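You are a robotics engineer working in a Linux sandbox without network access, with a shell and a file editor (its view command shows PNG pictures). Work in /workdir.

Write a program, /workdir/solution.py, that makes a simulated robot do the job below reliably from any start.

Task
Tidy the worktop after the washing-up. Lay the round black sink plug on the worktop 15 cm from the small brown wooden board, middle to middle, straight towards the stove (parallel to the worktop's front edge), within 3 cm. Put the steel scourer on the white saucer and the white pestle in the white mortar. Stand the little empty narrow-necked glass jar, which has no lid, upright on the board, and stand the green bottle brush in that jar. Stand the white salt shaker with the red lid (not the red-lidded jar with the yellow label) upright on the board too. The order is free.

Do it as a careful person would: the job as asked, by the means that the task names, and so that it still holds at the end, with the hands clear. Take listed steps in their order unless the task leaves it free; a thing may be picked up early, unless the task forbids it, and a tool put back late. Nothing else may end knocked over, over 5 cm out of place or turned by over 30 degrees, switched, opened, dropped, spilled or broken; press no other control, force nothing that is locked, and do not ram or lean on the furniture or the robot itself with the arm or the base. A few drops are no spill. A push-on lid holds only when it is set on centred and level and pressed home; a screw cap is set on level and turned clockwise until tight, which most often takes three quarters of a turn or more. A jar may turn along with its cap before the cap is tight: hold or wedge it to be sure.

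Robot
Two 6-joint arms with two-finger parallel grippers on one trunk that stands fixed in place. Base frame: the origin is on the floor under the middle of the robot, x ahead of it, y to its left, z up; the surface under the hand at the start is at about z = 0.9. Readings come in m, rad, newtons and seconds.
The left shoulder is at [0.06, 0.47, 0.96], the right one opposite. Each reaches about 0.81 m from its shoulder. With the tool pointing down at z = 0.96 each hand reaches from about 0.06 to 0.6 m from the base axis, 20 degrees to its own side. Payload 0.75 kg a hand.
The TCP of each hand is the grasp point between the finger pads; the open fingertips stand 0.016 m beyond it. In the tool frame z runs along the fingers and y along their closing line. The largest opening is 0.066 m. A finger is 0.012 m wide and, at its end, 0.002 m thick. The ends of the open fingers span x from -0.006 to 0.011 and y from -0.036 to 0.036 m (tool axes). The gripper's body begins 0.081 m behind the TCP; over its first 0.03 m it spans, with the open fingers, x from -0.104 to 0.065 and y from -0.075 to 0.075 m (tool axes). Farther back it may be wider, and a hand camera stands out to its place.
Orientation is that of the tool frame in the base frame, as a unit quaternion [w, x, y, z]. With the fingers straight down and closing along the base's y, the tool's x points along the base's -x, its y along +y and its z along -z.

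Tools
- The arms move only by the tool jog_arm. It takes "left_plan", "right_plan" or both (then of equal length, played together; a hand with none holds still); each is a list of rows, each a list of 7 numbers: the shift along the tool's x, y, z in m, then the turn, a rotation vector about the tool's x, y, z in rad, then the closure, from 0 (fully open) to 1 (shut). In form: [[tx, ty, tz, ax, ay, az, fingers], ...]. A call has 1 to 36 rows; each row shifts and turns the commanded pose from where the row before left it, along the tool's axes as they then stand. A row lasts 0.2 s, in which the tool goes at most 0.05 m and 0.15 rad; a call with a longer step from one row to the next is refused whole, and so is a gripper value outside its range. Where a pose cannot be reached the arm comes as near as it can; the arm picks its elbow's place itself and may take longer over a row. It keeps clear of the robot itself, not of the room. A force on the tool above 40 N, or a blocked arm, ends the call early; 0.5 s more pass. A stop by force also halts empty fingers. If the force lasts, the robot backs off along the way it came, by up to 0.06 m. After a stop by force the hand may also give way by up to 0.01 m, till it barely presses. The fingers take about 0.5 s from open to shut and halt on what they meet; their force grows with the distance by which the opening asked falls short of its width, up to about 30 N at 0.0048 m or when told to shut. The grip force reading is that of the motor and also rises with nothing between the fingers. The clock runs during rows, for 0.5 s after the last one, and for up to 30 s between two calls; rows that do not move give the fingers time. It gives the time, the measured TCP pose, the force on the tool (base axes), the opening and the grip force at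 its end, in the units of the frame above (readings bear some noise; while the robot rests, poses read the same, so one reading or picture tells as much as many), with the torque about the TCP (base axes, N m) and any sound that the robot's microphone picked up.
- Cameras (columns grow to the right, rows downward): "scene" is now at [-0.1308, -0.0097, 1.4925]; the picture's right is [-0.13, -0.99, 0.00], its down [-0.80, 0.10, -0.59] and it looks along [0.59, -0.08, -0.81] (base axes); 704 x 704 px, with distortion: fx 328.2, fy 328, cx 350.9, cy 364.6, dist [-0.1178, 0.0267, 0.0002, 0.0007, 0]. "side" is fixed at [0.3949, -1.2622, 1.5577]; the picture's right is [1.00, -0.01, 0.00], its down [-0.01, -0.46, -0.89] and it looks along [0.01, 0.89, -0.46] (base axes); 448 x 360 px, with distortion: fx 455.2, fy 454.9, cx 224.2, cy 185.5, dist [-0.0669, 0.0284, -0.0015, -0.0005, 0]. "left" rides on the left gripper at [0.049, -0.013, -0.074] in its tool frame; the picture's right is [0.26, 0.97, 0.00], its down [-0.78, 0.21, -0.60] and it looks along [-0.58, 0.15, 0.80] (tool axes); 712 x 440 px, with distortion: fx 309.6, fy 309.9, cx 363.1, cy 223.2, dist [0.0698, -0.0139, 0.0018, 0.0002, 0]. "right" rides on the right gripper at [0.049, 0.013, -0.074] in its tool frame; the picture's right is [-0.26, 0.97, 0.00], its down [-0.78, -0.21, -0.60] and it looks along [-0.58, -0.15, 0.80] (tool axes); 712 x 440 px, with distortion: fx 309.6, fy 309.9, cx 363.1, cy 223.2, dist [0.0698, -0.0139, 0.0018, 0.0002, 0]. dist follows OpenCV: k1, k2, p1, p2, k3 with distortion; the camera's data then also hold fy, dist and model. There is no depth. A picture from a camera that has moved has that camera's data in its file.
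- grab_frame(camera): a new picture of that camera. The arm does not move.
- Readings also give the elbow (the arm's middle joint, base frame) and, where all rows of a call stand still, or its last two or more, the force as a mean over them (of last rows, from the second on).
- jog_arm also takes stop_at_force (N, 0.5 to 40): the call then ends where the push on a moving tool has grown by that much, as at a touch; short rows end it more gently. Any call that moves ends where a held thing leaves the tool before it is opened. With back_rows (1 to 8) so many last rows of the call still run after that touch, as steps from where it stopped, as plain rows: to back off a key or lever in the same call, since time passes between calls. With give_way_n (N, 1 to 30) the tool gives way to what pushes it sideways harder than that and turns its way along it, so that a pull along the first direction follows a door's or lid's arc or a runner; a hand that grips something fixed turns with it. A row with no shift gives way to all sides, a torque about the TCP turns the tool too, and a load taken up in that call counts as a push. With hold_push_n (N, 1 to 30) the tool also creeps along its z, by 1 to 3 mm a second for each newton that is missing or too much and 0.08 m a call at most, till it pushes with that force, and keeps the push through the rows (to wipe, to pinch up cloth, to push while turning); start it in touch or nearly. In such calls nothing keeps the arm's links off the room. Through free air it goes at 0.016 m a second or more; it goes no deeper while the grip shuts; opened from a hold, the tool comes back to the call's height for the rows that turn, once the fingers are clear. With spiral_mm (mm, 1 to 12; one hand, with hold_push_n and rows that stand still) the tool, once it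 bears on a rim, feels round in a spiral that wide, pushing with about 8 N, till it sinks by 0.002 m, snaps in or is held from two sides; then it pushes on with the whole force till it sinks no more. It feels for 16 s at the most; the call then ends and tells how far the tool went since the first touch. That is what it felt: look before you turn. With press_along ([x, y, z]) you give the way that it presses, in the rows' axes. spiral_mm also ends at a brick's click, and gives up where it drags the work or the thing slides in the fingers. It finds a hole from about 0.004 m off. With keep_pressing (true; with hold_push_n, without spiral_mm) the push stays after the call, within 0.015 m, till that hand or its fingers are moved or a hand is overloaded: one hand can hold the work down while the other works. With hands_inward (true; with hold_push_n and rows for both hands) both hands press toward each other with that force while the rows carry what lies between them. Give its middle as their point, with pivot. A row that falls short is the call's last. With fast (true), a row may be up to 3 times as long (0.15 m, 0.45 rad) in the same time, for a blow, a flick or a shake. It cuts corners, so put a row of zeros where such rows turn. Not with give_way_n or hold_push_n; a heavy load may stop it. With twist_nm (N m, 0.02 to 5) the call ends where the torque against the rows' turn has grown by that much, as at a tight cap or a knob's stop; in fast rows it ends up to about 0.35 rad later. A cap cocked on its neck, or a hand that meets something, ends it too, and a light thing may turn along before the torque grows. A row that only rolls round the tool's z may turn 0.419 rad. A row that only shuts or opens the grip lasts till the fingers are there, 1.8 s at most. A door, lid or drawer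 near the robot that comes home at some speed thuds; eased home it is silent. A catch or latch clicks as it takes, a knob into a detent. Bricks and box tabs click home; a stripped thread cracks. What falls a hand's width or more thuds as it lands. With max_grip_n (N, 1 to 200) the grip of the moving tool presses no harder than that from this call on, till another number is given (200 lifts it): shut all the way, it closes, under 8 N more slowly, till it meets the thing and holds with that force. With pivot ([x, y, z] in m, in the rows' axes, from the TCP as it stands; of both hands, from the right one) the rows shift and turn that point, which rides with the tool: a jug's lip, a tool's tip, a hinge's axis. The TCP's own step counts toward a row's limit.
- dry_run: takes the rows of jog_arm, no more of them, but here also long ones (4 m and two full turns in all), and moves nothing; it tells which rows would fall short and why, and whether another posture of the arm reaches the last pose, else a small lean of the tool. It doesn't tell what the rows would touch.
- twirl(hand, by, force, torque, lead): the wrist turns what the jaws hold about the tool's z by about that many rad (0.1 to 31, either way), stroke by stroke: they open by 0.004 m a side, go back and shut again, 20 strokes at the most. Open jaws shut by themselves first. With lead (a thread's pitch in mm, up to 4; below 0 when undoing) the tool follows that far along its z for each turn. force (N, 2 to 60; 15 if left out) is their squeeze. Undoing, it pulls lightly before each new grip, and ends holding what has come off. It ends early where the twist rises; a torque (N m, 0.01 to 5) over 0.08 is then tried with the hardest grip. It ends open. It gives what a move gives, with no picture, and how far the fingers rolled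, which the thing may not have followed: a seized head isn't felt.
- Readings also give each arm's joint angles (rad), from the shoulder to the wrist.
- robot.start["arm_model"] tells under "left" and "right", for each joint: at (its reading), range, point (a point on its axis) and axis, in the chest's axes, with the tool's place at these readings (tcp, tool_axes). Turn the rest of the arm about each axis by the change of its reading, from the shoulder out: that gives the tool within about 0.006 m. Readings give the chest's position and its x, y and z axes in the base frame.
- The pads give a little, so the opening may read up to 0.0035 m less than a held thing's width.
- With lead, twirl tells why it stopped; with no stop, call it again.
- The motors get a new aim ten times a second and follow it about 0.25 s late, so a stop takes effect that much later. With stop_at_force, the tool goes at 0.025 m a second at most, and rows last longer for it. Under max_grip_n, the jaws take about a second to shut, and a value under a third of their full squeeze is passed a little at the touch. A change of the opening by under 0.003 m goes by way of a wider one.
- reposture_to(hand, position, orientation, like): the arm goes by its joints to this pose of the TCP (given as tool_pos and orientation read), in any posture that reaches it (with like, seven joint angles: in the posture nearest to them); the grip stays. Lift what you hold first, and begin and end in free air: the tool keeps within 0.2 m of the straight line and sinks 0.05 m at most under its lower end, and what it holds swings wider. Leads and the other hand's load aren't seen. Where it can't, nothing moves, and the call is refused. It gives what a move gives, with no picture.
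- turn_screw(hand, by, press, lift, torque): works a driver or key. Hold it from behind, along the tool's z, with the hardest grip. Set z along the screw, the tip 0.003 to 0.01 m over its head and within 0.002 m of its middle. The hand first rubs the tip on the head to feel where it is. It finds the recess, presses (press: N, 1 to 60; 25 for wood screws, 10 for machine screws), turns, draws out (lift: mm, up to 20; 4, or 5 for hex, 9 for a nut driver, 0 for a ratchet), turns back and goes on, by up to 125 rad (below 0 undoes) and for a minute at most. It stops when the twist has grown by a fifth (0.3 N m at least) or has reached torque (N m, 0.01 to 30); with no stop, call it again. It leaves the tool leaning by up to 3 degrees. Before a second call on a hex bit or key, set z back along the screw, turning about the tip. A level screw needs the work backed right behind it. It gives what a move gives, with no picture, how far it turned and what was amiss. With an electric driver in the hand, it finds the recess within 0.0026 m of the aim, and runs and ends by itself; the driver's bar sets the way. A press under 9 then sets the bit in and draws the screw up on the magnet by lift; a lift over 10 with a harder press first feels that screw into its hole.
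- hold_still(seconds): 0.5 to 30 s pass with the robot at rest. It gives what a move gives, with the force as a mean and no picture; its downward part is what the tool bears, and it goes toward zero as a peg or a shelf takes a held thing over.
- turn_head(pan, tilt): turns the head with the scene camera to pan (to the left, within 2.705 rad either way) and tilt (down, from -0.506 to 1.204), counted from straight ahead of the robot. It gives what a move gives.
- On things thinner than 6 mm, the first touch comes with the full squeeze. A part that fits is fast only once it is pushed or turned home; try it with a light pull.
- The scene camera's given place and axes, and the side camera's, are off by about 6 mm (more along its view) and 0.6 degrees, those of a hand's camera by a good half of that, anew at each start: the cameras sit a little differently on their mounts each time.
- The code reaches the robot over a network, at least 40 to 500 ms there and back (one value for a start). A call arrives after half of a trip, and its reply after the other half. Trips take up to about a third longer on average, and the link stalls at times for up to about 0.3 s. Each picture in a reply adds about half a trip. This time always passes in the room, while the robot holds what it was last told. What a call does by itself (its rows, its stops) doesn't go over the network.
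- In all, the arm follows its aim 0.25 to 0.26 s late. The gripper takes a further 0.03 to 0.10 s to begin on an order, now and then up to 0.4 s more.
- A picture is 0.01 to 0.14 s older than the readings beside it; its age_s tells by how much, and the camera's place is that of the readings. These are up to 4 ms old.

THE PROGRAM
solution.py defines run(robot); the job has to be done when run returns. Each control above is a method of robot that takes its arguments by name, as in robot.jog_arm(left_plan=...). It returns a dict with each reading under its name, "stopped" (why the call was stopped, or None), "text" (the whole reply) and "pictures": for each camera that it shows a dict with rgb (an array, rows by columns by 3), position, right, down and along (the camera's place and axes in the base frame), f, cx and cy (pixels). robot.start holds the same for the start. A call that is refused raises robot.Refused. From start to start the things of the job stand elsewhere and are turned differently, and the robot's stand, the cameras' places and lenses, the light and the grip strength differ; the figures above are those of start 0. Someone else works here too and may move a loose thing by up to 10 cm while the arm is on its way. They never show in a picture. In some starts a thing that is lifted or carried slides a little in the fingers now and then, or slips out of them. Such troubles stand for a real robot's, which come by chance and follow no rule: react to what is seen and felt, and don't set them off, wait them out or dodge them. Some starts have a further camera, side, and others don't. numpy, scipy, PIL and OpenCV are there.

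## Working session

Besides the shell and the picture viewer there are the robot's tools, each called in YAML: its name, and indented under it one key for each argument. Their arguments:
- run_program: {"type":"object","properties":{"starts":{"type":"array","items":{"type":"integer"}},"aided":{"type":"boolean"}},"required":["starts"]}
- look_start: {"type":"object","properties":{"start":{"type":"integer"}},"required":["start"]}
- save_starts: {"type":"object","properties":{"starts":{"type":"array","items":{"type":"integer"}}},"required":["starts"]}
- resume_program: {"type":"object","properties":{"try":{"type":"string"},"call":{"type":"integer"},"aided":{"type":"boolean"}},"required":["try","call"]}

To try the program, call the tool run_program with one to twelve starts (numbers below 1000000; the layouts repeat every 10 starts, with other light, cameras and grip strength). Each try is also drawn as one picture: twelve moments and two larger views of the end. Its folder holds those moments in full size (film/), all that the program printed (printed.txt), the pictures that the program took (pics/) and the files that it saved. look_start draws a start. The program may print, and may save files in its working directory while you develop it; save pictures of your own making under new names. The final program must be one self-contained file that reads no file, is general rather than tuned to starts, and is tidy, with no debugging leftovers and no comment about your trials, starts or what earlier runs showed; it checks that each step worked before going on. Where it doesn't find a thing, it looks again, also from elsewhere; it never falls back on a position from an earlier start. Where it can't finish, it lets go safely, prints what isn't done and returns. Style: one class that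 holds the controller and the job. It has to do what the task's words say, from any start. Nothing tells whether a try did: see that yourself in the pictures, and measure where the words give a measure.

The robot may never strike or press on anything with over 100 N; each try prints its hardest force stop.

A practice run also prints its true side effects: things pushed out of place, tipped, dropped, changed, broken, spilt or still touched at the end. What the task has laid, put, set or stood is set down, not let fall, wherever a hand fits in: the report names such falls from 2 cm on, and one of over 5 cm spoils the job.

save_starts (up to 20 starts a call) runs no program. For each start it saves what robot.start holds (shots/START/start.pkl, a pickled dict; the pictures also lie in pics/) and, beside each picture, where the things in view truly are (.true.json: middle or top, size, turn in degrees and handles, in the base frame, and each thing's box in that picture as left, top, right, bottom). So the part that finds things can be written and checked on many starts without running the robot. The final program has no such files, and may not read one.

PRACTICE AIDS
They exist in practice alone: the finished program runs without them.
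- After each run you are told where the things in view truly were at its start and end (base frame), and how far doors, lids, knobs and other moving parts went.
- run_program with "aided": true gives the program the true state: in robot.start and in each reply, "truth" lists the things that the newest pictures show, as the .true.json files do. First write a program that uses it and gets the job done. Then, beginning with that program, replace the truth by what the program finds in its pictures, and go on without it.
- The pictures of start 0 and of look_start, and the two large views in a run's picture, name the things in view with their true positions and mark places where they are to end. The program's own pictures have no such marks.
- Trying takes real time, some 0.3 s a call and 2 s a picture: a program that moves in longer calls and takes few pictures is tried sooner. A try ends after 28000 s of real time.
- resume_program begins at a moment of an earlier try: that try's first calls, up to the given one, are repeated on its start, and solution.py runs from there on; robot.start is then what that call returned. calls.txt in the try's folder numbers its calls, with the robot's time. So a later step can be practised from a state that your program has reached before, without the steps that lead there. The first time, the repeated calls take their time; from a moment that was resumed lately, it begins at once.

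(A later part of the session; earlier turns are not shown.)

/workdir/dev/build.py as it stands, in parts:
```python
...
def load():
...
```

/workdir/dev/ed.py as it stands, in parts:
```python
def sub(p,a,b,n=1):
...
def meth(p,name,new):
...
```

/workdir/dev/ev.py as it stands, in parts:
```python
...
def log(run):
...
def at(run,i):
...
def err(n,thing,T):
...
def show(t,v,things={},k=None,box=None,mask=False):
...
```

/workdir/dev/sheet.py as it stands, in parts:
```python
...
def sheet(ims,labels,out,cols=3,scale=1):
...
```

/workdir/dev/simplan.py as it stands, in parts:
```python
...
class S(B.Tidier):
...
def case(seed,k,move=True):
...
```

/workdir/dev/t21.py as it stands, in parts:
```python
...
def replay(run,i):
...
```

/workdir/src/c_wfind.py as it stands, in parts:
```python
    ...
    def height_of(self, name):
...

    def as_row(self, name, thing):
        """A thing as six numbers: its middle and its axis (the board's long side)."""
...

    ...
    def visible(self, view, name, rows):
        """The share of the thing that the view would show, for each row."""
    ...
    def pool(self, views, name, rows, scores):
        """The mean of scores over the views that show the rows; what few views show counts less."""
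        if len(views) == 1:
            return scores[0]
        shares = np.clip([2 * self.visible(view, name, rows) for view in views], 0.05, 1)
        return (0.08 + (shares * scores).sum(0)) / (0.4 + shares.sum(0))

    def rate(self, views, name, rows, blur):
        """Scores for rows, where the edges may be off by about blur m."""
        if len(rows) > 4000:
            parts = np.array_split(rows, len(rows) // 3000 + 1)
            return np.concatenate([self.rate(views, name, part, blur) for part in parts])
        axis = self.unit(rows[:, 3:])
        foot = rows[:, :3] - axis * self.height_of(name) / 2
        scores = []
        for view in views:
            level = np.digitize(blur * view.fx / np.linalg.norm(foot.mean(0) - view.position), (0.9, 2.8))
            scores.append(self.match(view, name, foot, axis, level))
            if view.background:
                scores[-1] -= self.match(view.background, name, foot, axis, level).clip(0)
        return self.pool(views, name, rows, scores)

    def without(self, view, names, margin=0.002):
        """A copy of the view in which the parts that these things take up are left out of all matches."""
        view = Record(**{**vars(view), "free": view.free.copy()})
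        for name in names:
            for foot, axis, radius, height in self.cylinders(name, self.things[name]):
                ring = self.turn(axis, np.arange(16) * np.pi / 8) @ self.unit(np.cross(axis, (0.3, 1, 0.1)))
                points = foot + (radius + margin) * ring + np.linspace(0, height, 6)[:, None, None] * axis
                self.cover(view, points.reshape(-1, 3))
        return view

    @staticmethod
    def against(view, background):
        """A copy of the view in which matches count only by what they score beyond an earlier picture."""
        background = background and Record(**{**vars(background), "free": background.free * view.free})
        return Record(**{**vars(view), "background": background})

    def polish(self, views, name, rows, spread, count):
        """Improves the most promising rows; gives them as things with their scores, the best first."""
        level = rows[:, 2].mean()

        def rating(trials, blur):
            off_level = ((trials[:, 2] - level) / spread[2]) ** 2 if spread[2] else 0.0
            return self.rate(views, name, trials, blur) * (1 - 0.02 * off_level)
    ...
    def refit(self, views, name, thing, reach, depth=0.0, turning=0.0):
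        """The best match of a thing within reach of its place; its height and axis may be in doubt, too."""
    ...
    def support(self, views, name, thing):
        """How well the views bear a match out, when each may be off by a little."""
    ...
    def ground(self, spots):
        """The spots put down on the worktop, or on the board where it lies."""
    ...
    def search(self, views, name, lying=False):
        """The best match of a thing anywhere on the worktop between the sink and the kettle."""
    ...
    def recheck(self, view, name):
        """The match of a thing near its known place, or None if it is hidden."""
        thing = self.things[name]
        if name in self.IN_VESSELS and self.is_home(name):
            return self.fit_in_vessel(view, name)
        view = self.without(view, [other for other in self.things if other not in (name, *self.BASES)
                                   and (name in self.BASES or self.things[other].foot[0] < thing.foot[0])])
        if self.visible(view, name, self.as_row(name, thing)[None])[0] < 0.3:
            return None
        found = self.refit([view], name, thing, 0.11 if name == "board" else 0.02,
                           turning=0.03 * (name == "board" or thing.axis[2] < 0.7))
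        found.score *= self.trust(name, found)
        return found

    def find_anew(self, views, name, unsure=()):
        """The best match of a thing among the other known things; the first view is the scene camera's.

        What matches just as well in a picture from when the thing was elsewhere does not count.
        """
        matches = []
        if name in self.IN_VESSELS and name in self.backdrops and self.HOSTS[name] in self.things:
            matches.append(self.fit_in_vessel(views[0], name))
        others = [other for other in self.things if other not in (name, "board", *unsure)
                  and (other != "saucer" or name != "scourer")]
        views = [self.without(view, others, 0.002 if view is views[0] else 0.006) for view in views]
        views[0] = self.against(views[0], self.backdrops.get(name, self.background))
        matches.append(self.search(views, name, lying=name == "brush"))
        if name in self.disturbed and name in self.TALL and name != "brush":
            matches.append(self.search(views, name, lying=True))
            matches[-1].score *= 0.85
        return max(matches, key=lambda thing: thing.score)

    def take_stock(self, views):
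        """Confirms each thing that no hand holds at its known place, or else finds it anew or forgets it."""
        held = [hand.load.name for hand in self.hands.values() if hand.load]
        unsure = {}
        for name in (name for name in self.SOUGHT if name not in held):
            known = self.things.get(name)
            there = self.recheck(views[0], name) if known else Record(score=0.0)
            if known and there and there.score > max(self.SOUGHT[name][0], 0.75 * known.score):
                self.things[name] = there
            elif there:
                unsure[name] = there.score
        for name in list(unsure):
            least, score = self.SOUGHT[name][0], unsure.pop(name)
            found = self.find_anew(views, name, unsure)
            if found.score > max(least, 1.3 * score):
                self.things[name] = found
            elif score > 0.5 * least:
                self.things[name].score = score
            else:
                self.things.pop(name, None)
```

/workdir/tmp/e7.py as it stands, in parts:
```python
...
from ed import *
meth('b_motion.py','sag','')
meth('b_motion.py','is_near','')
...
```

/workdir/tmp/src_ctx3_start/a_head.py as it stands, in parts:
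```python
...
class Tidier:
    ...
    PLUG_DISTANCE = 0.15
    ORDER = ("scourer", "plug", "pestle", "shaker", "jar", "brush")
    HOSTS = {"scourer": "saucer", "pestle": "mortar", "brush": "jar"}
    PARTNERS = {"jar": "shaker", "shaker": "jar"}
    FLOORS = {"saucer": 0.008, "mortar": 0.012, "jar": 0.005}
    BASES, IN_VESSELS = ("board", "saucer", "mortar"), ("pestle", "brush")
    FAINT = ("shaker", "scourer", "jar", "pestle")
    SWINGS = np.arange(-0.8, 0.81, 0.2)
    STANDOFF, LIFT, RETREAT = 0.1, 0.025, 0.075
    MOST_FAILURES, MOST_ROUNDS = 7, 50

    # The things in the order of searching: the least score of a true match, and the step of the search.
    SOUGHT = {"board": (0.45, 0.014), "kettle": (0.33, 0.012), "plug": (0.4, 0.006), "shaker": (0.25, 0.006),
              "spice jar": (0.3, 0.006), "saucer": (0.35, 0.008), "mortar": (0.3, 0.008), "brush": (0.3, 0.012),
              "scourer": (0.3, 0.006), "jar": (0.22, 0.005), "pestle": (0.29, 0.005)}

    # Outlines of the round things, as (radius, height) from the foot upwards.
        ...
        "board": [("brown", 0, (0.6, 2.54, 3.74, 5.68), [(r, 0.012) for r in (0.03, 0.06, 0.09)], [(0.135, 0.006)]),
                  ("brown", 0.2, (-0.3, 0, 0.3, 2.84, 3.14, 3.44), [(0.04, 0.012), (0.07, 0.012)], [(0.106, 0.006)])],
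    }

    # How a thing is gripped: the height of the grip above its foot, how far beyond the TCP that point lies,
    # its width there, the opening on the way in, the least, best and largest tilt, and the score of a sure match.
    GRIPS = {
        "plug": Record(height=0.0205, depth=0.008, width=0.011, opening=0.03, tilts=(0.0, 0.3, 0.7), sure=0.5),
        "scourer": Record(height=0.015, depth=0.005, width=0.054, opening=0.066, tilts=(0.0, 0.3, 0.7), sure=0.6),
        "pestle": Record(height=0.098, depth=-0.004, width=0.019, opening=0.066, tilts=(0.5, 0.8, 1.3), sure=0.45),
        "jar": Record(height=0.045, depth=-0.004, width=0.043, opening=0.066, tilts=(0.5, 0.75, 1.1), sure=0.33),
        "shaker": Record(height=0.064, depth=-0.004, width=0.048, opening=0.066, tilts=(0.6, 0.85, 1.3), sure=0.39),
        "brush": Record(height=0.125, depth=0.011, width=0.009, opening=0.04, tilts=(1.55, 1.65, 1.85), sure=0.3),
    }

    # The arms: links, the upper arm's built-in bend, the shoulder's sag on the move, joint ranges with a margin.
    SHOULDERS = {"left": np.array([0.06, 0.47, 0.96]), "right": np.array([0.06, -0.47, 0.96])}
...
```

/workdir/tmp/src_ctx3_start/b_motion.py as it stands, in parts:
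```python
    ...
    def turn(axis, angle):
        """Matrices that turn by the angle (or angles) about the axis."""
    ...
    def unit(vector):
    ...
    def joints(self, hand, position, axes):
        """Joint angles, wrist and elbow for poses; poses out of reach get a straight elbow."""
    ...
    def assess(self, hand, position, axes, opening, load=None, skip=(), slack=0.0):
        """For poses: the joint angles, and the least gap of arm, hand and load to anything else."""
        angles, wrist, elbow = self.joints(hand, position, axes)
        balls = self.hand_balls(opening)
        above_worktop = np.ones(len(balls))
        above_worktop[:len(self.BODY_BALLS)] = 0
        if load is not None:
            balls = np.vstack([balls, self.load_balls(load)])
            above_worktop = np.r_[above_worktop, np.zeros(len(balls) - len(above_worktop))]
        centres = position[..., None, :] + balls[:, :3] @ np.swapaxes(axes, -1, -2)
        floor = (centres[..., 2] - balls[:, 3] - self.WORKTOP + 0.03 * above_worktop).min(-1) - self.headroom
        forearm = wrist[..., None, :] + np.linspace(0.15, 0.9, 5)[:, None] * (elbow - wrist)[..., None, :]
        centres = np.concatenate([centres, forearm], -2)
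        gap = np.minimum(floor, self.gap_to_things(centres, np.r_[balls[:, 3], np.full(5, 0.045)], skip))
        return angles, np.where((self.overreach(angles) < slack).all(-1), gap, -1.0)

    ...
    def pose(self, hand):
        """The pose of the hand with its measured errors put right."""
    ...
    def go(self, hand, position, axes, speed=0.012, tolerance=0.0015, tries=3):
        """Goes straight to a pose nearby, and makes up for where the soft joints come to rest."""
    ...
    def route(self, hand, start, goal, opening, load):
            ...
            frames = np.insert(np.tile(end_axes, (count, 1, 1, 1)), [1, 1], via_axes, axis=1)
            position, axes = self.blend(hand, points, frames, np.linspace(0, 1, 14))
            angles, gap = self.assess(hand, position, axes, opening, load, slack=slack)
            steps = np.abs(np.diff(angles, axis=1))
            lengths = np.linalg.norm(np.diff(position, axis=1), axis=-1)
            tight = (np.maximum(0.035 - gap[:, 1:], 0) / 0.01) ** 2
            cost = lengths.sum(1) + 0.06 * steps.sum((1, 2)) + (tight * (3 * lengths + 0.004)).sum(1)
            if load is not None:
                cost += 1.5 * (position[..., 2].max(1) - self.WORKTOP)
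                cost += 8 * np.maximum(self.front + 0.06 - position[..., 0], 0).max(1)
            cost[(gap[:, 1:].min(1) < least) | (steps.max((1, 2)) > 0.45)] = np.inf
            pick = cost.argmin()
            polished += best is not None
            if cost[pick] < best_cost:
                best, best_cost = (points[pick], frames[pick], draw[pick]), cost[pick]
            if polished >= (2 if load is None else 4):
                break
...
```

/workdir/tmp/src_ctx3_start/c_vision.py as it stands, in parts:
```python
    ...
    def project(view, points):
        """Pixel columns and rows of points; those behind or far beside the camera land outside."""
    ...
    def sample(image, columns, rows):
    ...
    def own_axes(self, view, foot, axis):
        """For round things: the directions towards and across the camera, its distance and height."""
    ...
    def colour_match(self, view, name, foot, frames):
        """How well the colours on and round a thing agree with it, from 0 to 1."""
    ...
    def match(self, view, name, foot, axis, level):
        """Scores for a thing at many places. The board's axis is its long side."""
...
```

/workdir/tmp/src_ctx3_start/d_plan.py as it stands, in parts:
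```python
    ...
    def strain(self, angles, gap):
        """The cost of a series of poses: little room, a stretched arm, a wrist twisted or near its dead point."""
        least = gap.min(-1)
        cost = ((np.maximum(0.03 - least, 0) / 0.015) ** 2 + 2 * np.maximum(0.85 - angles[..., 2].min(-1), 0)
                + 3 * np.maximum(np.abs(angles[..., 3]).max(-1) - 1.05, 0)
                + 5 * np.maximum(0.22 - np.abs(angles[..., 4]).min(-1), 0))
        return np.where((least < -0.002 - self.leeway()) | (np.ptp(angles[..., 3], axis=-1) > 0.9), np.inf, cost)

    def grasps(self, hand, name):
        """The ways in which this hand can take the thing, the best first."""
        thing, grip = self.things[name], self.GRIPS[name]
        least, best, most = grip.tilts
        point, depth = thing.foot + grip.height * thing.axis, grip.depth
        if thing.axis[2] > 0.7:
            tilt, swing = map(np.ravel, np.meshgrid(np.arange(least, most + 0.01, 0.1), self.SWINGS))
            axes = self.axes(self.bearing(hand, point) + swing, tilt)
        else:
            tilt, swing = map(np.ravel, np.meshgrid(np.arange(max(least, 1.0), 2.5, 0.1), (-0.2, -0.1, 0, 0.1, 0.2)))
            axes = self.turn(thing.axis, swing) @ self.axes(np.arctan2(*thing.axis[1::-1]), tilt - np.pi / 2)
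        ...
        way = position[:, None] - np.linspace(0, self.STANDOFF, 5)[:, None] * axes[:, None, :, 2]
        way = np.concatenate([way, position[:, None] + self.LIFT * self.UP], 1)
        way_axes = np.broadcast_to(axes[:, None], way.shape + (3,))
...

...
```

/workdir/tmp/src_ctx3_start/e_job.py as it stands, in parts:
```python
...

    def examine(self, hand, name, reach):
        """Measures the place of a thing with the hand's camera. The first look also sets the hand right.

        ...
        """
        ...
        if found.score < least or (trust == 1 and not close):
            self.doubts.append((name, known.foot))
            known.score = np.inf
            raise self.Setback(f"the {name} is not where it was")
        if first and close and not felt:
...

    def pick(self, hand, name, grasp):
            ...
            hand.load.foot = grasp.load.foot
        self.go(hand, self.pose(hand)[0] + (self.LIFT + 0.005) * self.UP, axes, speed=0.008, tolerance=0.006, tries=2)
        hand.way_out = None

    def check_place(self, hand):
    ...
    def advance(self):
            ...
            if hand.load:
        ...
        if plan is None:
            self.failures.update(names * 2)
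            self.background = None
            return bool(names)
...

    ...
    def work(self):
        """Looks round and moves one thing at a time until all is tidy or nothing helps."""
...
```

View /workdir/tmp/s.png

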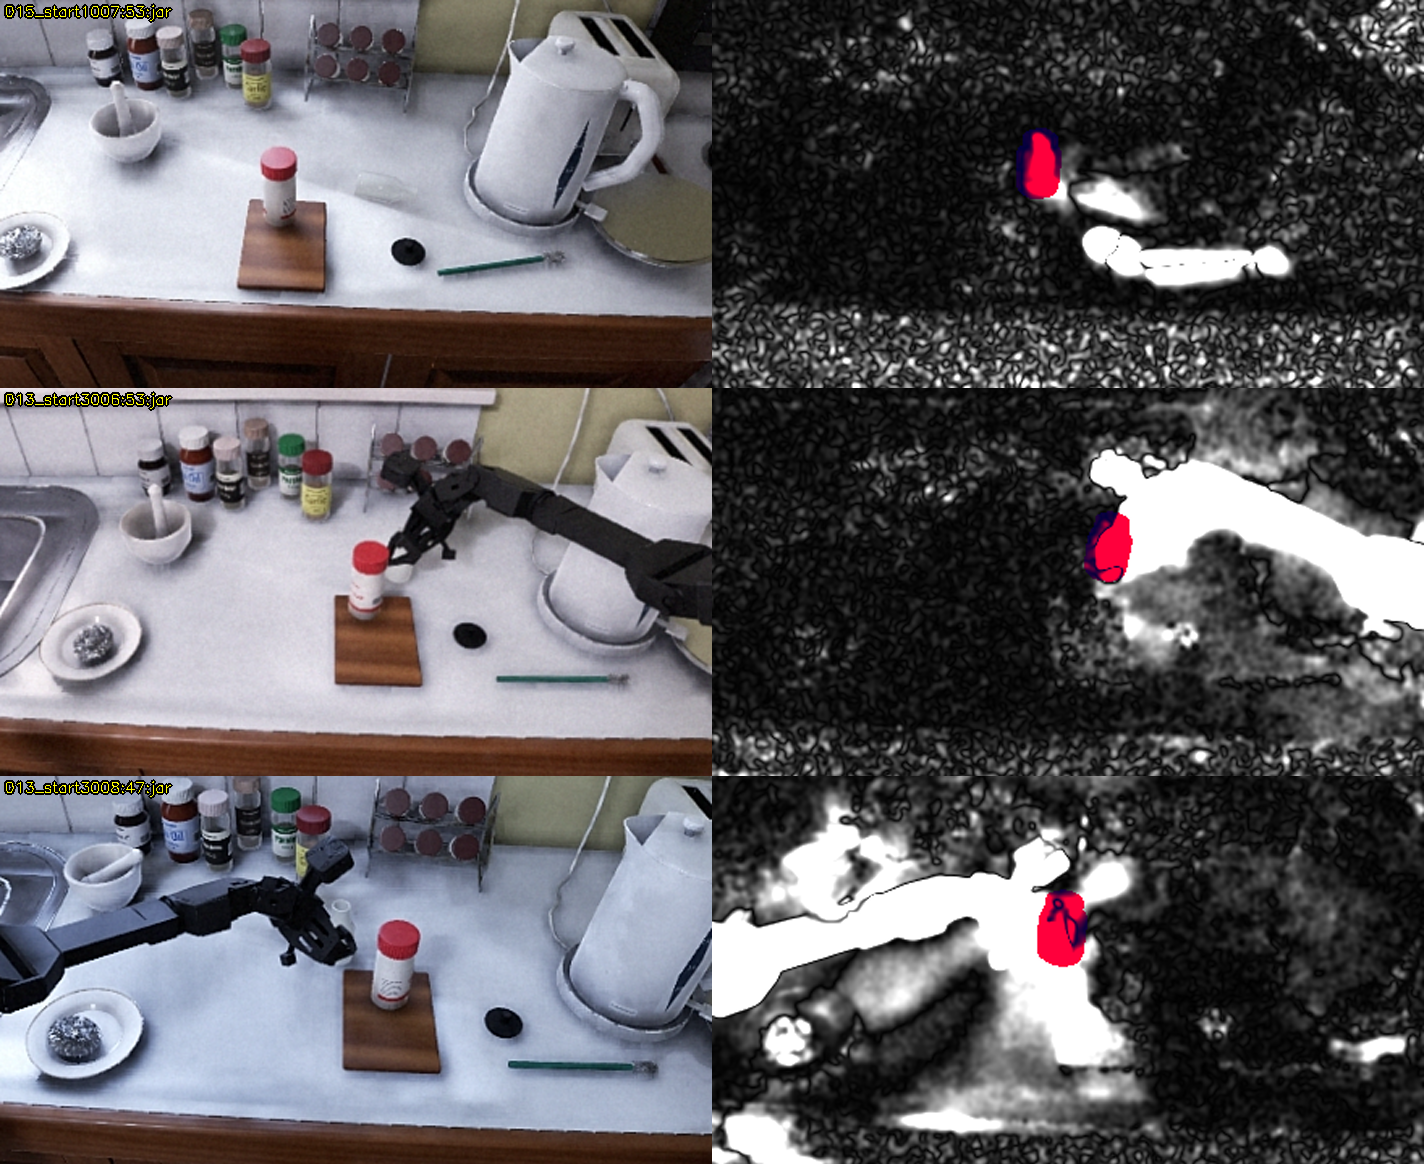

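```bash
cd /workdir/dev && cat > t42.py <<'E'
from t21 import *
run,i,j,n=sys.argv[1],int(sys.argv[2]),int(sys.argv[3]),sys.argv[4]
t,v,T=replay(run,j); views=[at(run,k)[1] for k in range(i,j+1)]
t.things.pop(n,None); c=np.array(T[NAMES[n]]['centre'])
others=[o for o in t.things if o not in (n,'board')]
W=[t.without(w,others,.002 if k==0 else .006) for k,w in enumerate(views)]; W[0]=t.against(W[0],t.backdrops.get(n))
ang=np.arange(0,2*np.pi,0.1); d=np.arange(-.014,.015,.004); g=t.ground(c[None])[0]+t.GRIPS[n].width/2*UP
rows=np.array([[g[0]+x,g[1]+y,g[2],np.cos(q),np.sin(q),0] for x in d for y in d for q in ang])
f=t.polish(W[:1],n,rows,np.array([.003,.003,0,.04,.04,0]),3)[0]
ims=[];lab=[]
for w in W:
    h=t.refit([w],n,f,.008); vis=t.visible(w,n,t.as_row(n,f)[None])[0]
    foot,axis=np.float32(h.foot)[None],np.float32(h.axis)[None]; col=t.colour_match(w,n,foot,t.own_axes(w,foot,axis)[0])[0]
    print('%.2f vis %.2f col %.2f'%(h.score,vis,col)); ims.append(show(t,w,{n:h})); lab.append('%.2f'%h.score)
print('support',t.support(W,n,f)); s=t.search(W,n,True); print(s.score,err(n,s,T))
sheet(ims[1:],lab[1:],'/workdir/tmp/s.png',2)
E
python3 t42.py 015_start1007 67 73 jar
```

```text
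0.14 vis 1.00 col 0.49
0.18 vis 0.72 col 0.54
0.00 vis 0.00 col 0.35
0.00 vis 0.00 col 0.35
0.33 vis 1.00 col 0.58
0.00 vis 0.00 col 0.35
0.00 vis 0.00 col 0.35
support 0.1997113040829607
0.20201525650040164 [-156, 591, 0]
```

View /workdir/tmp/s.png

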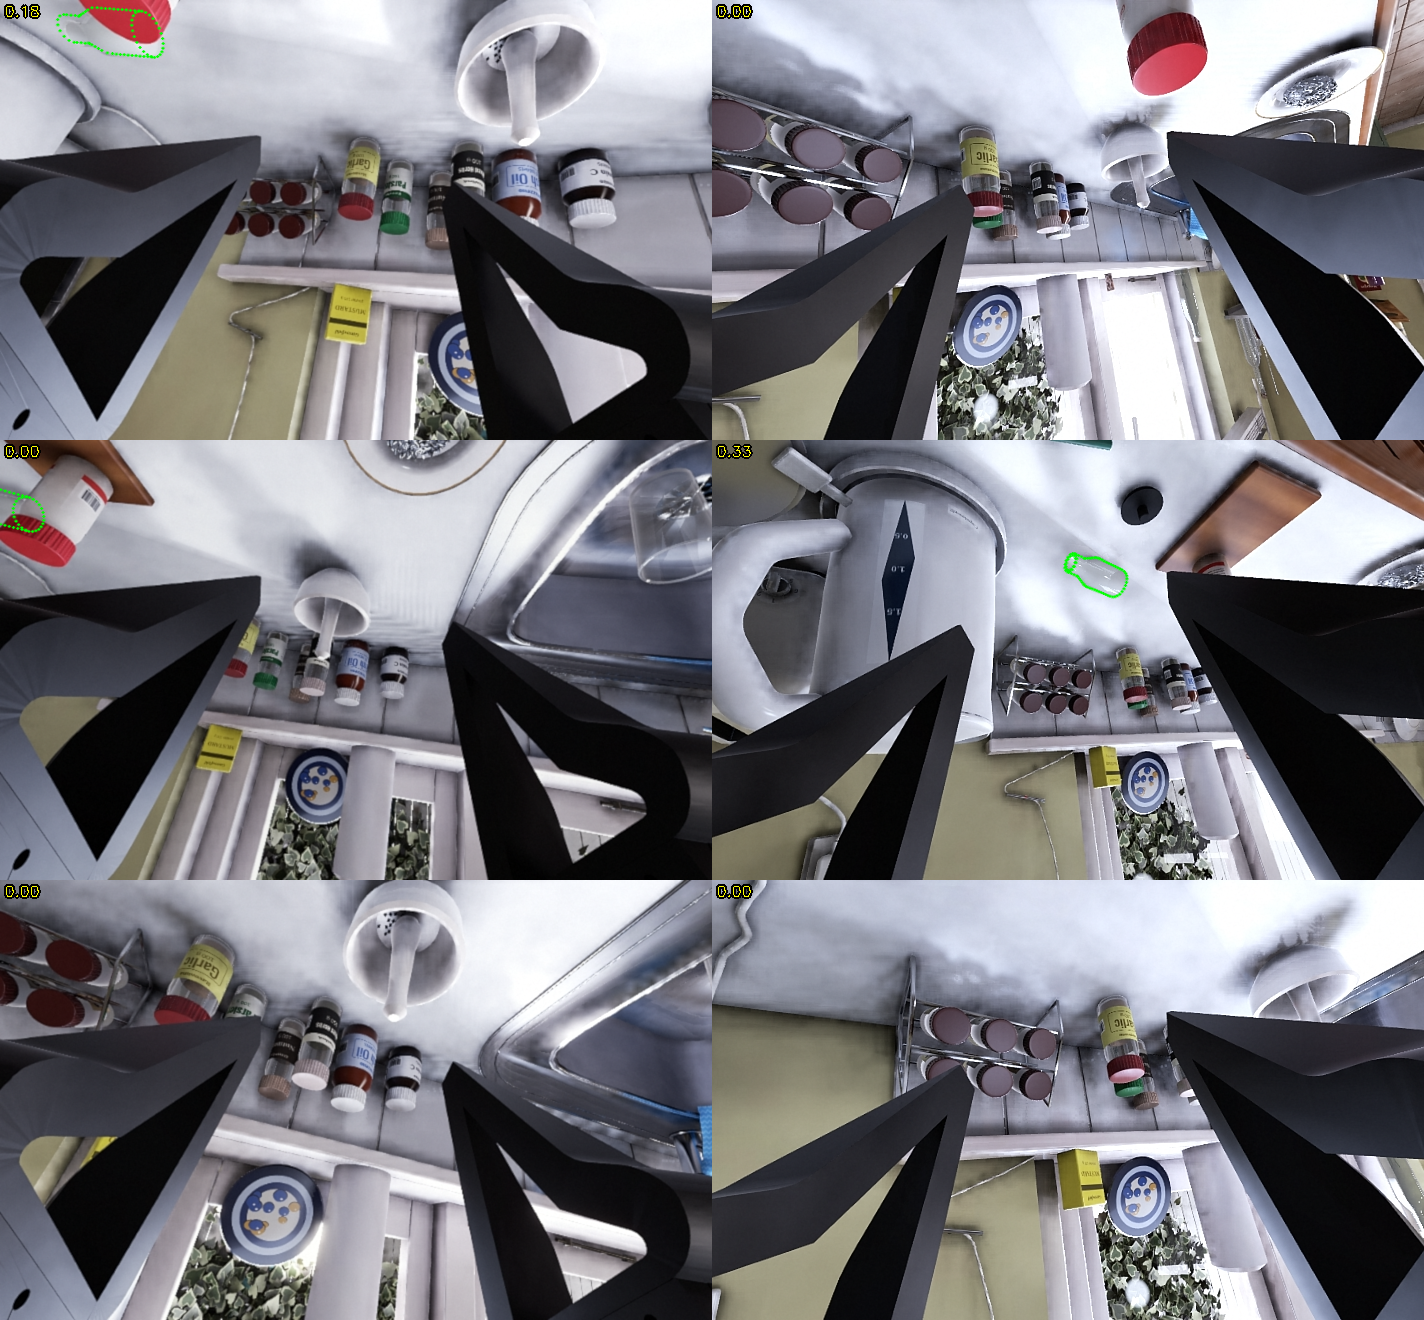

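```bash
cd /workdir && python3 - <<'E'
import sys; sys.path.insert(0,'dev')
from ed import *
meth('c_wfind','against','''
    @staticmethod
    def against(view, earlier):
        """A copy of the view in which matches count only where, and as far as, it differs from an earlier one."""
        if not earlier:
            return view
        change = cv2.GaussianBlur(np.log((view.rgb + 20.0) / (earlier.rgb + 20.0)), (0, 0), 1.5)
        change = np.linalg.norm(change - np.median(change, axis=(0, 1)), axis=2)
        changed = np.float32(np.maximum(np.clip(change / (np.median(change) + 1e-3) - 1.5, 0, 1), 1 - earlier.free))
        background = Record(**{**vars(earlier), "free": earlier.free * view.free})
        return Record(**{**vars(view), "background": background, "changed": changed})
''')
meth('c_wfind','visible','''
    def share(self, view, image, name, rows):
        """The mean of one of the view's maps over the thing, for each row."""
        radius = 0.05 if name == "board" else 0.7 * np.max(self.PROFILES[name], axis=0)[0]
        along = np.linspace(-0.45, 0.45, 6)[:, None] * self.height_of(name) * self.unit(rows[:, None, 3:])
        around = self.turn(self.UP, 2.1 * np.arange(6) + np.arange(6) // 3)[..., 0] * radius
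        return self.sample(image, *self.project(view, rows[:, None, :3] + along + around)).mean(1)
''')
sub('c_wfind','2 * self.visible(view, name, rows)','2 * self.share(view, view.free, name, rows)')
sub('c_wfind','self.visible(view, name, self.as_row(name, thing)[None])[0]','self.share(view, view.free, name, self.as_row(name, thing)[None])[0]')
sub('c_wfind','''                scores[-1] -= self.match(view.background, name, foot, axis, level).clip(0)
''','''                scores[-1] -= self.match(view.background, name, foot, axis, level).clip(0)
                scores[-1] *= np.minimum(2 * self.share(view, view.changed, name, rows), 1)
''')
sub('c_wfind','''            if found.score > max(least, 1.3 * score):
''','''            lost = name in self.disturbed and name not in self.things and len(views) == 1
            if found.score > max(0.5 * least if lost else least, 1.3 * score):
''')
E
cd dev; python3 t40.py jar 015_start3003:49 015_start1007:53 015_start1007:67; python3 t21.py 015_start3003:49 015_start1007:53,67 015_start1004:14,29,68 015_start{200,202,207,2000,2003,2006,4001}:last 012_start{100,101,102,103,104,105,106,107,108,109}:last | cut -c1-250
```

```text
015_start3003 49 [0.547 0.167 0.921] 91 None
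  true fit 0.28 colour 0.79 fg 0.28 bg -0.01 [5, 3, 0] support 0.28
  search lying 0.28 [5, 3, 0] standing 0.11 [207, -7, 25]
015_start1007 53 [ 0.512 -0.113  0.921] 91 None
  true fit 0.16 colour 0.57 fg 0.16 bg 0.00 [7, 3, 0] support 0.16
  search lying 0.26 [-130, -100, 0] standing 0.08 [-117, -107, 25]
015_start1007 67 [ 0.512 -0.113  0.921] 91 None
  true fit 0.14 colour 0.49 fg 0.15 bg 0.00 [7, 3, 0] support 0.14
  search lying 0.14 [7, 3, 0] standing 0.05 [-141, 20, 25]
start3003 49 boa:0.82[8,2] ket:0.46 spi:0.46 sau:0.55[1,-3] mor:0.39[7,-1] bru:0.94[10,5] sco*:0.53[11,4] plu:0.71[7,4] pes*:0.38[-9,3] sha:0.31[13,4] jar:0.24[4,3][] [0. 0. 1.] 3.2
start1007 53 boa:1.02[6,2] ket:0.41 spi:0.50 sau:0.62[2,-1] mor:0.37[5,2] bru:0.86[9,4] sco*:0.44[3,6] plu:0.87[7,3] pes*:0.36[53,25] sha*:0.38[7,3] jar:0.13[7,3][] [0.8 0.3 0.6] 3.3
start1007 67 boa:1.01[6,2] ket:0.42 spi:0.51 sau:0.63[2,-1] mor:0.38[5,3] bru:0.94[8,3] sco*:0.45[3,6] pes*:0.36[6,4] sha*:0.38[7,3] plu*:0.92[5,3] jar:0.12[7,3][] [0. 0. 1.] 3.2
start1004 14 boa:0.95[-2,12] ket:0.54 plu:0.96[-2,9] spi:0.72 sau:0.76[-1,7] mor:0.72[-4,6] bru:0.89[-3,15] sha:0.60[-7,10] jar:0.40[-6,9] pes:0.50[-2,9] sco:0.28[-23,-12][] [0. 0. 1.] 1.1
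start1004 29 boa:0.95[-2,12] ket:0.54 spi:0.73 sau:0.74[-1,7] mor:0.70[-4,6] bru:0.86[-3,15] sha:0.59[-7,10] sco:0.22[-15,5] jar:0.42[-4,10] plu*:0.96[-5,13] pes:0.53[-3,7][] [0. 0. 1.] 3.7
start1004 68 boa:0.82[-3,11] ket:0.53 spi:0.68 sau:0.75[-1,7] mor:0.69[-4,6] sco:0.30[-23,-9] plu*:0.94[-5,13] pes*:0.52[-7,15] jar*:0.37[-1,10] sha:0.32[0,9] bru:0.70[1,11][] [0. 0. 1.] 1.2
start200 76 boa:0.85[9,-1] ket:0.54 sau:0.69[6,-5] mor:0.61[3,-8] sco*:0.68[9,-6] plu*:0.76[6,1] pes*:0.36[6,6] sha*:0.46[9,0] spi:0.69 jar*:0.53[9,-1] bru*:0.45[14,-4][] [0. 0. 1.] 0.8
start202 69 boa:1.03[-8,-6] ket:0.52 spi:0.64 sau:0.74[-4,-13] mor:0.51[-5,-11] sco*:0.48[-1,-11] plu*:0.91[-5,-4] pes*:0.48[-8,-3] jar*:0.59[-2,-6] sha*:0.67[-4,-7] bru*:0.40[2,-3][] [0. 0. 1.] 0.8
start207 69 boa:0.86[8,1] ket:0.44 spi:0.53 sau:0.72[2,2] mor:0.51[8,4] sco*:0.57[-2,-1] plu*:0.87[10,1] pes*:0.42[0,-49] sha*:0.80[9,2] jar*:0.51[10,0] bru*:0.59[12,6][] [-0.3 -0.8  0.6] 0.7
start2000 84 boa:0.99[5,-1] ket:0.53 sau:0.75[7,-2] mor:0.71[7,-5] sco*:0.57[10,-6] plu*:0.97[2,0] pes*:0.45[-8,-54] spi:0.67 sha*:0.63[4,-2] jar*:0.34[7,-2] bru*:0.51[12,-2][] [-0.5 -0.7  0.5] 0.7
start2003 91 boa:0.87[7,1] ket:0.45 spi:0.53 sau:0.70[5,3] mor:0.40[13,3] plu*:0.95[4,1] sha*:0.47[10,-1] jar*:0.38[10,2] bru*:0.50[16,4] sco*:0.54[18,12] pes*:0.54[0,4][] [0. 0. 1.] 0.8
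start2006 83 boa:0.87[4,-8] ket:0.48 spi:0.63 sau:0.77[-1,-7] mor:0.51[6,-6] sco*:0.56[5,-4] plu*:0.82[2,-8] pes*:0.46[39,14] sha*:0.73[6,-8] jar*:0.54[5,-9] bru*:0.38[6,-3][] [0.5 0.2 0.8] 0.7
start4001 80 boa:0.94[7,3] ket:0.48 spi:0.63 sau:0.77[-3,2] mor:0.50[3,5] sco*:0.49[0,4] plu*:0.84[7,2] pes*:0.55[13,-5] sha*:0.67[7,4] jar*:0.60[7,3] bru*:0.47[11,7][] [0. 0. 1.] 0.7
start100 56 boa:0.98[3,2] ket:0.50 sau:0.74[0,2] mor:0.70[3,3] bru:0.99[6,0] sco*:0.55[1,-1] plu*:0.99[4,1] pes*:0.50[5,2] sha*:0.65[6,1] spi:0.68 jar*:0.56[5,-1][] [0. 0. 1.] 0.7
start101 65 boa:0.88[6,3] ket:0.48 spi:0.61 sau:0.81[1,3] mor:0.58[11,8] sco*:0.53[8,4] plu*:0.87[4,3] pes*:0.40[12,5] sha*:0.66[5,2] jar*:0.51[6,3] bru*:0.49[11,6][] [0. 0. 1.] 0.7
start102 65 boa:1.01[-3,-5] ket:0.53 spi:0.67 sau:0.69[-12,-13] mor:0.46[-12,-10] sco*:0.51[-10,-9] plu*:0.80[-4,-3] pes*:0.62[-23,-66] jar*:0.61[-2,-5] sha*:0.63[-4,-5] bru*:0.44[2,-1][] [-0.4 -0.8  0.5] 0.8
start103 75 boa:0.75[8,4] ket:0.44 spi:0.47 sau:0.59[3,4] mor:0.41[11,6] sco*:0.52[10,6] plu*:0.80[6,5] pes*:0.43[-2,6] jar*:0.40[9,6] sha*:0.61[8,7] bru*:0.43[14,11][] [0. 0. 1.] 0.7
start104 65 boa:0.99[0,2] ket:0.51 spi:0.69 sau:0.83[-3,2] mor:0.70[0,2] sco*:0.46[-3,6] plu*:0.92[-1,0] pes*:0.59[43,28] jar*:0.41[3,0] sha*:0.61[1,1] bru*:0.56[3,6][] [0.9 0.2 0.4] 0.7
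start105 65 boa:0.86[3,-6] ket:0.44 spi:0.60 sau:0.85[0,-12] mor:0.52[-4,-12] sco*:0.36[6,-10] plu*:0.92[2,-5] pes*:0.43[-5,-4] jar*:0.57[5,-6] sha*:0.45[4,-5] bru*:0.49[3,-4][] [0. 0. 1.] 3.4
start106 65 boa:0.93[1,-1] ket:0.47 spi:0.57 sau:0.64[-2,-2] mor:0.56[-2,0] sco*:0.47[7,4] plu*:0.85[-1,-2] pes*:0.49[-2,6] sha*:0.73[1,-1] jar*:0.58[2,-2] bru*:0.51[6,-6][] [0. 0. 1.] 0.7
start107 67 boa:0.90[-6,-6] ket:0.42 spi:0.61 sau:0.80[-3,-7] mor:0.56[-6,-10] sco*:0.56[-1,-7] plu*:0.90[-8,-5] pes*:0.46[-10,-7] sha*:0.78[-6,-6] jar*:0.41[-2,-6] bru*:0.67[0,0][] [0. 0. 1.] 0.8
start108 67 boa:0.97[-3,-7] ket:0.50 spi:0.64 sau:0.81[-2,-13] mor:0.65[-6,-15] sco*:0.55[2,-13] plu*:0.93[-6,-4] pes*:0.29[36,13] sha*:0.71[-8,-7] jar*:0.36[-2,-8] bru*:0.70[-4,-3][] [0.7 0.3 0.7] 0.7
start109 65 boa:0.98[1,0] ket:0.53 spi:0.61 sau:0.75[0,0] mor:0.63[4,1] sco*:0.36[-11,-6] plu*:0.94[-1,-1] pes*:0.47[3,5] sha*:0.69[2,-1] jar*:0.50[3,-1] bru*:0.44[5,-3][] [0. 0. 1.] 0.9
```

```bash
cd /workdir && cat runs/01*/dev.txt | grep PICK | awk '{print $4,$7}' | sort | uniq -c | awk '{a[$2]=a[$2]" "$3":"$1} END{for(k in a) print k,a[k]}'; python3 - <<'E'
import sys,glob,pickle,numpy as np,os
for p in sorted(glob.glob('runs/01[245]*/log.pkl')):
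    run=p.split('/')[1]; L=pickle.load(open(p,'rb')); out={}
    for e in L[1:]:
        r=e[2]
        if not r or e[0].split()[0] not in('examine','extra','check_place'): continue
        for s in('left','right'):
            F=np.linalg.norm(r[s+'_force']); el=r[s+'_joint angles'][3]
            k=e[0].replace('examine','ex').replace('check_place','cp')
            if el<0.8 and F>out.get(k,(0,0))[1]: out[k]=(el,F)
    if out: print(run,'; '.join('%s %.2f %.0f'%(k,*v) for k,v in out.items()))
E
cat dev/simplan.py
```

```text
jar  0.50:1 0.60:3 0.70:18 0.80:26 0.90:3 1.00:6
pestle  0.70:6 0.80:43 0.90:7 1.00:6 1.10:2
scourer  0.30:32 0.40:6 0.50:9 0.60:5 0.70:2
brush  1.55:1 1.65:9 1.75:1 1.85:39
shaker  0.80:6 0.90:29 1.00:18 1.10:6
plug  0.20:1 0.30:11 0.40:13 0.50:12 0.60:7 0.70:13
012_start101 extra jar 0.69 17
012_start102 ex plug 0.79 28; extra plug 0.59 20; ex shaker 0.70 31; extra shaker 0.58 35
012_start103 cp plug 0.69 30; extra plug 0.78 28; ex shaker 0.78 31; extra shaker 0.71 27
012_start104 ex shaker 0.72 36; extra shaker 0.62 39
012_start106 ex plug 0.76 34; extra plug 0.60 38
012_start107 extra shaker 0.70 35
012_start109 extra plug 0.79 31
012_start112 extra shaker 0.79 13
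012_start113 cp plug 0.68 33; extra plug 0.78 28; ex shaker 0.79 18; extra shaker 0.68 16
014_start201 extra jar 0.75 21
014_start203 cp plug 0.75 8; ex shaker 0.79 12; extra shaker 0.66 18
014_start206 ex plug 0.79 16; extra plug 0.68 28
015_start1004 extra pestle 0.77 35; extra shaker 0.56 39
015_start1007 cp plug 0.73 9; ex shaker 0.79 5; extra shaker 0.74 15
015_start200 extra scourer 0.72 31
015_start2000 extra scourer 0.74 29
015_start2003 cp plug 0.74 9; extra shaker 0.68 20; ex jar 0.54 9; extra jar 0.58 10
015_start2006 ex plug 0.78 22; extra plug 0.59 36
015_start202 ex plug 0.78 28; extra plug 0.56 34; extra shaker 0.66 35
015_start207 ex shaker 0.78 32; extra shaker 0.69 34
015_start3003 cp plug 0.73 31; ex shaker 0.58 34; extra shaker 0.34 8
015_start4001 extra jar 0.80 11
# the whole job's planning and routing without robot or pictures
from ev import *
import io,contextlib
class S(B.Tidier):
    def read_pose(s,h):
        return h.aim if hasattr(h,'aim') else super().read_pose(h)
    def width(s,h): return s.GRIPS[s.gr].width if h.closure==1 else (1-h.closure)*0.066
    def call(s,c,**k): return {'stopped':None}
    def play(s,h,poses,speed,**o): h.aim=poses[-1]
    def swing(s,h,p,a):
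        h.aim=(p,a)
        if h.load: s.seq.append('~')
    def prepare(s): s.prepared=True
    def survey(s):
        for h in s.hands.values():
            if not h.load: s.park(h)
    def examine(s,h,n,r):
        if r>.02: s.things[n].foot=s.things[n].foot+s.rng.normal(0,.003,3)*[1,1,0]
    def check_place(s,h): pass
    def sight_brush(s,*a): pass
    def touch_down(s,h,d,*most): s.shift(h,d*0.012)
    def without(s,*a): pass
    SAG=0.
    def pick(s,h,n,g): s.gr=n; s.seq.append(' %s%s%.0f'%(n[:3],h.side[0].upper(),g.cost)); super().pick(h,n,g)
    def put(s,h,p): s.seq.append('%s%.0f'%('+' if p.final else '>',p.cost)); super().put(h,p)
    def recover(s): s.seq.append('!'); super().recover()
def case(seed,k,move=True):
    rng=np.random.default_rng([seed,k]); s=k%10; T={}
    for j in range(s,40,10): d,U=shot(j); T.update(U)
    t=S(Record(start=d)); t.rng=rng; t.seq=[]; t.things,t.front=from_truth(T); what=''
    for th in t.things.values(): th.score=1
    for _ in range(200 if move else 0):
        n=rng.choice(list(NAMES)); a=rng.uniform(0,6.28); m=rng.uniform(.05,.1)*np.array([np.cos(a),np.sin(a),0]); th=t.things[n]; f=th.foot+m
        r=.085 if n=='board' else np.max(t.PROFILES[n],axis=0)[0]
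        P=f+(np.linspace(0,.19,8)[:,None]*th.axis if n=='brush' else 0*m[None])+.005*UP
        if t.gap_to_things(P[None],r,[n])[0]>.005 and t.front+r<P[:,0].min() and P[:,0].max()<t.front+.47-r+.02 and f[1]<t.things['kettle'].foot[1]+.84-r: th.foot=f; what='%s %s'%(n,(m*1000).round()[:2]); break
    off=rng.normal(0,.008,3)*[1,1,0]; t.front+=off[0]
    for th in t.things.values(): th.foot=th.foot+off+rng.normal(0,.003,3)*[1,1,0]
    return t,s,what
if __name__=='__main__':
    for k in range(int(sys.argv[2]),int(sys.argv[3])):
        t,s,what=case(int(sys.argv[1]),k,k%20>=10); o=io.StringIO(); t0=time.process_time()
        with contextlib.redirect_stdout(o): t.work()
        L=o.getvalue().strip().split('\n')
        print(k,what,''.join(t.seq),'| %.0fs'%(time.process_time()-t0),sorted(set(L)-{'The worktop is tidy.'}) or '',flush=True)
```

```bash
cd /workdir && python3 - <<'E'
import sys; sys.path.insert(0,'dev')
from ed import *
sub('e_job','''        self.go(hand, self.pose(hand)[0] + (self.LIFT + 0.005) * self.UP, axes, speed=0.008, tolerance=0.006, tries=2)
        hand.way_out = None
''','''        self.go(hand, self.lifted(hand, self.pose(hand)[0], axes), axes, speed=0.008, tolerance=0.006, tries=2)
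        hand.way_out = None
''')
sub('d_plan','''    def grasps(self''','''    def lifted(self, hand, position, axes):
        """Where a gripped thing is raised to. A stretched arm also draws back, as its force reading runs high."""
        stretch = np.clip(1.1 - self.joints(hand, position, axes)[0][..., 2:3], 0, 0.3)
        return position + self.LIFT * self.UP - 0.06 * stretch * self.unit((position - hand.shoulder) * (1, 1, 0))

    def grasps(self''')
sub('d_plan','''position[:, None] + self.LIFT * self.UP], 1)''','''self.lifted(hand, position, axes)[:, None]], 1)''')
sub('a_head','0.1, 0.025, 0.075','0.1, 0.03, 0.075')
sub('d_plan','2 * np.maximum(0.85 - angles[..., 2].min(-1), 0)','4 * np.maximum(0.9 - angles[..., 2].min(-1), 0)')
sub('b_motion','''            if load is not None:
                cost += 1.5''','''            cost += 30 * (np.maximum(0.9 - angles[:, 1:, 2], 0) * lengths).sum(1)
            if load is not None:
                cost += 1.5''') if 'cost += 1.5' in open('src/b_motion.py').read() else print('elsewhere')
sub('a_head','''depth=0.005, width=0.054, opening=0.066, tilts=(0.0, 0.3, 0.7)''','''depth=0.005, width=0.054, opening=0.066, tilts=(0.0, 0.3, 1.0)''')
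sub('e_job','''            self.failures.update(names * 2)
''','''            for name in names:
                self.doubt(name)
            self.failures.update(names * 2)
''')
sub('e_job','''            self.doubts.append((name, known.foot))
            known.score = np.inf
''','''            self.doubt(name)
''')
sub('e_job','''    def examine(self''','''    def doubt(self, name):
        """Has the next survey look for the thing anew, and think less of its present place."""
        self.doubts.append((name, self.things[name].foot))
        self.things[name].score = np.inf

    def examine(self''')
E
grep -n "LIFT" src/*.py; cd dev; sed -i 's/    def play(s,h,poses,speed,\*\*o): h.aim=poses\[-1\]/    def play(s,h,poses,speed,**o):\n        h.aim=poses[-1]; s.low=min([getattr(s,"low",9)]+[s.joints(h,*p)[0][2] for p in poses])\n    def check_arrival(s,*a): pass/; s/print(k,what,/print(k,what,"el%.2f"%t.low,/' simplan.py; (python3 simplan.py 1 0 20 > ../tmp/a.txt & python3 simplan.py 1 20 40 > ../tmp/b.txt; wait); cat ../tmp/a.txt ../tmp/b.txt | cut -c1-200
```

```text
src/a_head.py:29:    STANDOFF, LIFT, RETREAT = 0.1, 0.03, 0.075
src/d_plan.py:29:        return position + self.LIFT * self.UP - 0.06 * stretch * self.unit((position - hand.shoulder) * (1, 1, 0))
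0  el0.60  scoL0+0 pluR0+0 pesR2>0 pesL0+0 shaR0+0 jarR0+0 bruR1+1~ | 11s 
1  el0.67  scoL0+0 pluR0+0 pesL0+0 shaL0+0 jarL0+0 bruR1+1~ | 9s 
2  el0.77  scoL0+0 pluR0+0 pesL0+0 jarL0+0 shaL1+0 bruR1+1~ | 9s 
3  el0.82  scoL0+0 pluL0+0 pesL0+0 jarL0+0 shaL4+1 bruR1+1~ | 10s 
4  el0.63  scoL0+0 pluR0+0 pesL0+0 jarR0+0 shaR2+1 bruR1+1~ | 10s 
5  el0.82  scoL0+0 pluL0+0 pesL0+0 shaL1+0 jarL0+0 bruR1+1~ | 9s 
6  el0.53  scoL0+0 pluR1+0 pesL0+0 shaL0+0 jarR0+0 bruR1+1~ | 9s 
7  el0.59  scoL0+0 pluL0+0 pesL0+0 shaL1+0 jarR0+0 bruR1+1~ | 9s 
8  el0.87  scoL0+0 pluR0+0 pesL0+0 shaL0+0 jarL0+0 bruR1+1~ | 10s 
9  el0.82  scoL0+0 pluR0+0 pesL0+0 shaL0+0 jarR0+0 bruR1+1~ | 9s 
10 scourer [27. 61.] el0.60  scoL0+0 pluR0+0 pesR2>0 pesL0+0 shaR0+0 jarR0+0 bruR1+1~ | 11s 
11 jar [-36. -36.] el0.67  scoL0+0 pluR0+0 pesL0+0 shaL0+0 jarL0+0 bruR1+1~ | 9s 
12 mortar [-52.   4.] el0.63  scoL0+0 pluR0+0 pesL0+0 jarL0+0 shaL3+1 bruR1+1~ | 10s 
13 pestle [ 48. -28.] el0.60  scoL0+0 pluL0+0 pesL0+0 jarL0+0 shaL4+1 bruR1+1~ | 10s 
14 mortar [  8. -75.] el0.63  scoL0+0 pluR0+0 pesL1+0 jarR0+0 shaR2+1 bruR1+1~ | 10s 
15 board [ 89. -14.] el0.79  scoL0+0 pluR1+0 pesL0+0 shaL1+0 jarL0+0 bruR1+1~ | 9s 
16 brush [-36. -60.] el0.53  scoL0+0 pluR1+0 pesL0+0 shaL0+0 jarR0+0 bruR0+1~ | 9s 
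17 mortar [-43. -58.] el0.59  scoL1+0 pluL0+1 pesL0+0 shaL2+0 jarR0+0 bruR1+1~ | 10s 
18 plug [-48. -69.] el0.87  scoL0+0 pluR0+0 pesL0+0 shaL0+0 jarL1+0 bruR1+1~ | 10s 
19 scourer [ 45. -74.] el0.82  scoL1+0 pluR0+0 pesL0+0 shaL0+0 jarR0+0 bruR1+1~ | 10s 
20  el0.60  scoL0+0 pluR0+0 pesR2>0 pesL0+0 shaR0+0 jarR0+0 bruR1+1~ | 11s 
21  el0.67  scoL0+0 pluR0+0 pesL0+0 shaL0+0 jarL0+0 bruR1+1~ | 9s 
22  el0.57  scoL0+0 pluR0+0 pesL0+0 jarL0+0 shaL3+1 bruR1+1~ | 10s 
23  el0.80  scoL0+0 pluL0+0 pesL0+0 jarL0+0 shaL3+1 bruR1+1~ | 9s 
24  el0.63  scoL0+0 pluR0+0 pesL0+0 jarR0+0 shaR2+1 bruR1+1~ | 10s 
25  el0.88  scoL0+0 pluL0+0 pesL0+0 shaL0+0 jarL0+0 bruR1+1~ | 9s 
26  el0.53  scoL0+0 pluR1+0 pesL0+0 shaL0+0 jarR1+0 bruR2+1~ | 9s 
27  el0.59  scoL0+0 pluL0+1 pesL0+0 shaL0+0 jarR0+0 bruR1+1~ | 9s 
28  el0.87  scoL0+0 pluR0+0 pesL0+0 shaL0+0 jarL1+0 bruR1+1~ | 9s 
29  el0.82  scoL0+0 pluR0+0 pesL0+0 shaL0+0 jarR0+0 bruR1+1~ | 9s 
30 pestle [49. 30.] el0.60  scoL0+0 pluR0+0 shaR1+0 pesR1>0 pesL0+0 jarR0+0 bruR1+1~ | 11s 
31 jar [48. 26.] el0.67  scoL0+0 pluR0+0 pesL0+0 shaL0+0 jarL0+0 bruR1+1~ | 9s 
32 brush [-49. -56.] el0.61  scoL0+0 pluR0+0 pesL0+0 jarL0+0 shaL3+1 bruR0+1~ | 10s 
33 jar [-43.  69.] el0.78  scoL0+0 pluL0+0 pesL0+0 jarL0+0 shaL3+1 bruR1+1~ | 10s 
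34 brush [-10.  65.] el0.63  scoL0+0 pesL0+0 jarR0+0 shaR4+1 bruR0+1~ pluR1+0 | 13s 
35 shaker [-60. -62.] el0.96  scoL0+0 pluL0+0 pesL0+0 shaL0+0 jarL0+0 bruR1+1~ | 9s 
36 scourer [-52.  30.] el0.53  scoL1+0 pluR1+0 pesL0+0 shaL0+0 jarR1+0 bruR1+1~ | 9s 
37 scourer [-51. -41.] el0.59  scoL0+0 pluL0+0 pesL0+0 shaL1+0 jarR0+0 bruR1+1~ | 9s 
38 pestle [ 98. -18.] el0.84  scoL0+0 pluR0+0 pesL1+0 shaL0+0 jarL0+0 bruR1+1~ | 10s 
39 mortar [ -5. -54.] el0.82  scoL0+0 pluR0+0 pesL0+0 shaL0+0 jarR0+0 bruR1+1~ | 10s 
```

```bash
cd /workdir/dev && cat > t43.py <<'E'
from simplan import *
import traceback
old=S.play
def play(s,h,poses,speed,**o):
    old(s,h,poses,speed); e=[s.joints(h,*p)[0][2] for p in poses]
    if min(e)<.75: s.notes.append('%s %s %s %.2f/%.2f'%(h.side[0],s.busy_with,'>'.join(f.name for f in traceback.extract_stack()[-4:-1]),min(e),e[-1]))
S.play=play
for k in (0,1,4,6,7):
    t,s,what=case(1,k,False); t.notes=[]
    with contextlib.redirect_stdout(io.StringIO()): t.work()
    print(k,t.notes)
E
python3 t43.py
```

```text
0 ['l view survey>park>travel 0.60/1.53']
1 ['r view survey>park>travel 0.67/1.53']
4 ['l view survey>park>travel 0.63/1.53']
6 ['r view survey>park>travel 0.53/1.53']
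7 ['r view survey>park>travel 0.59/1.53']
```

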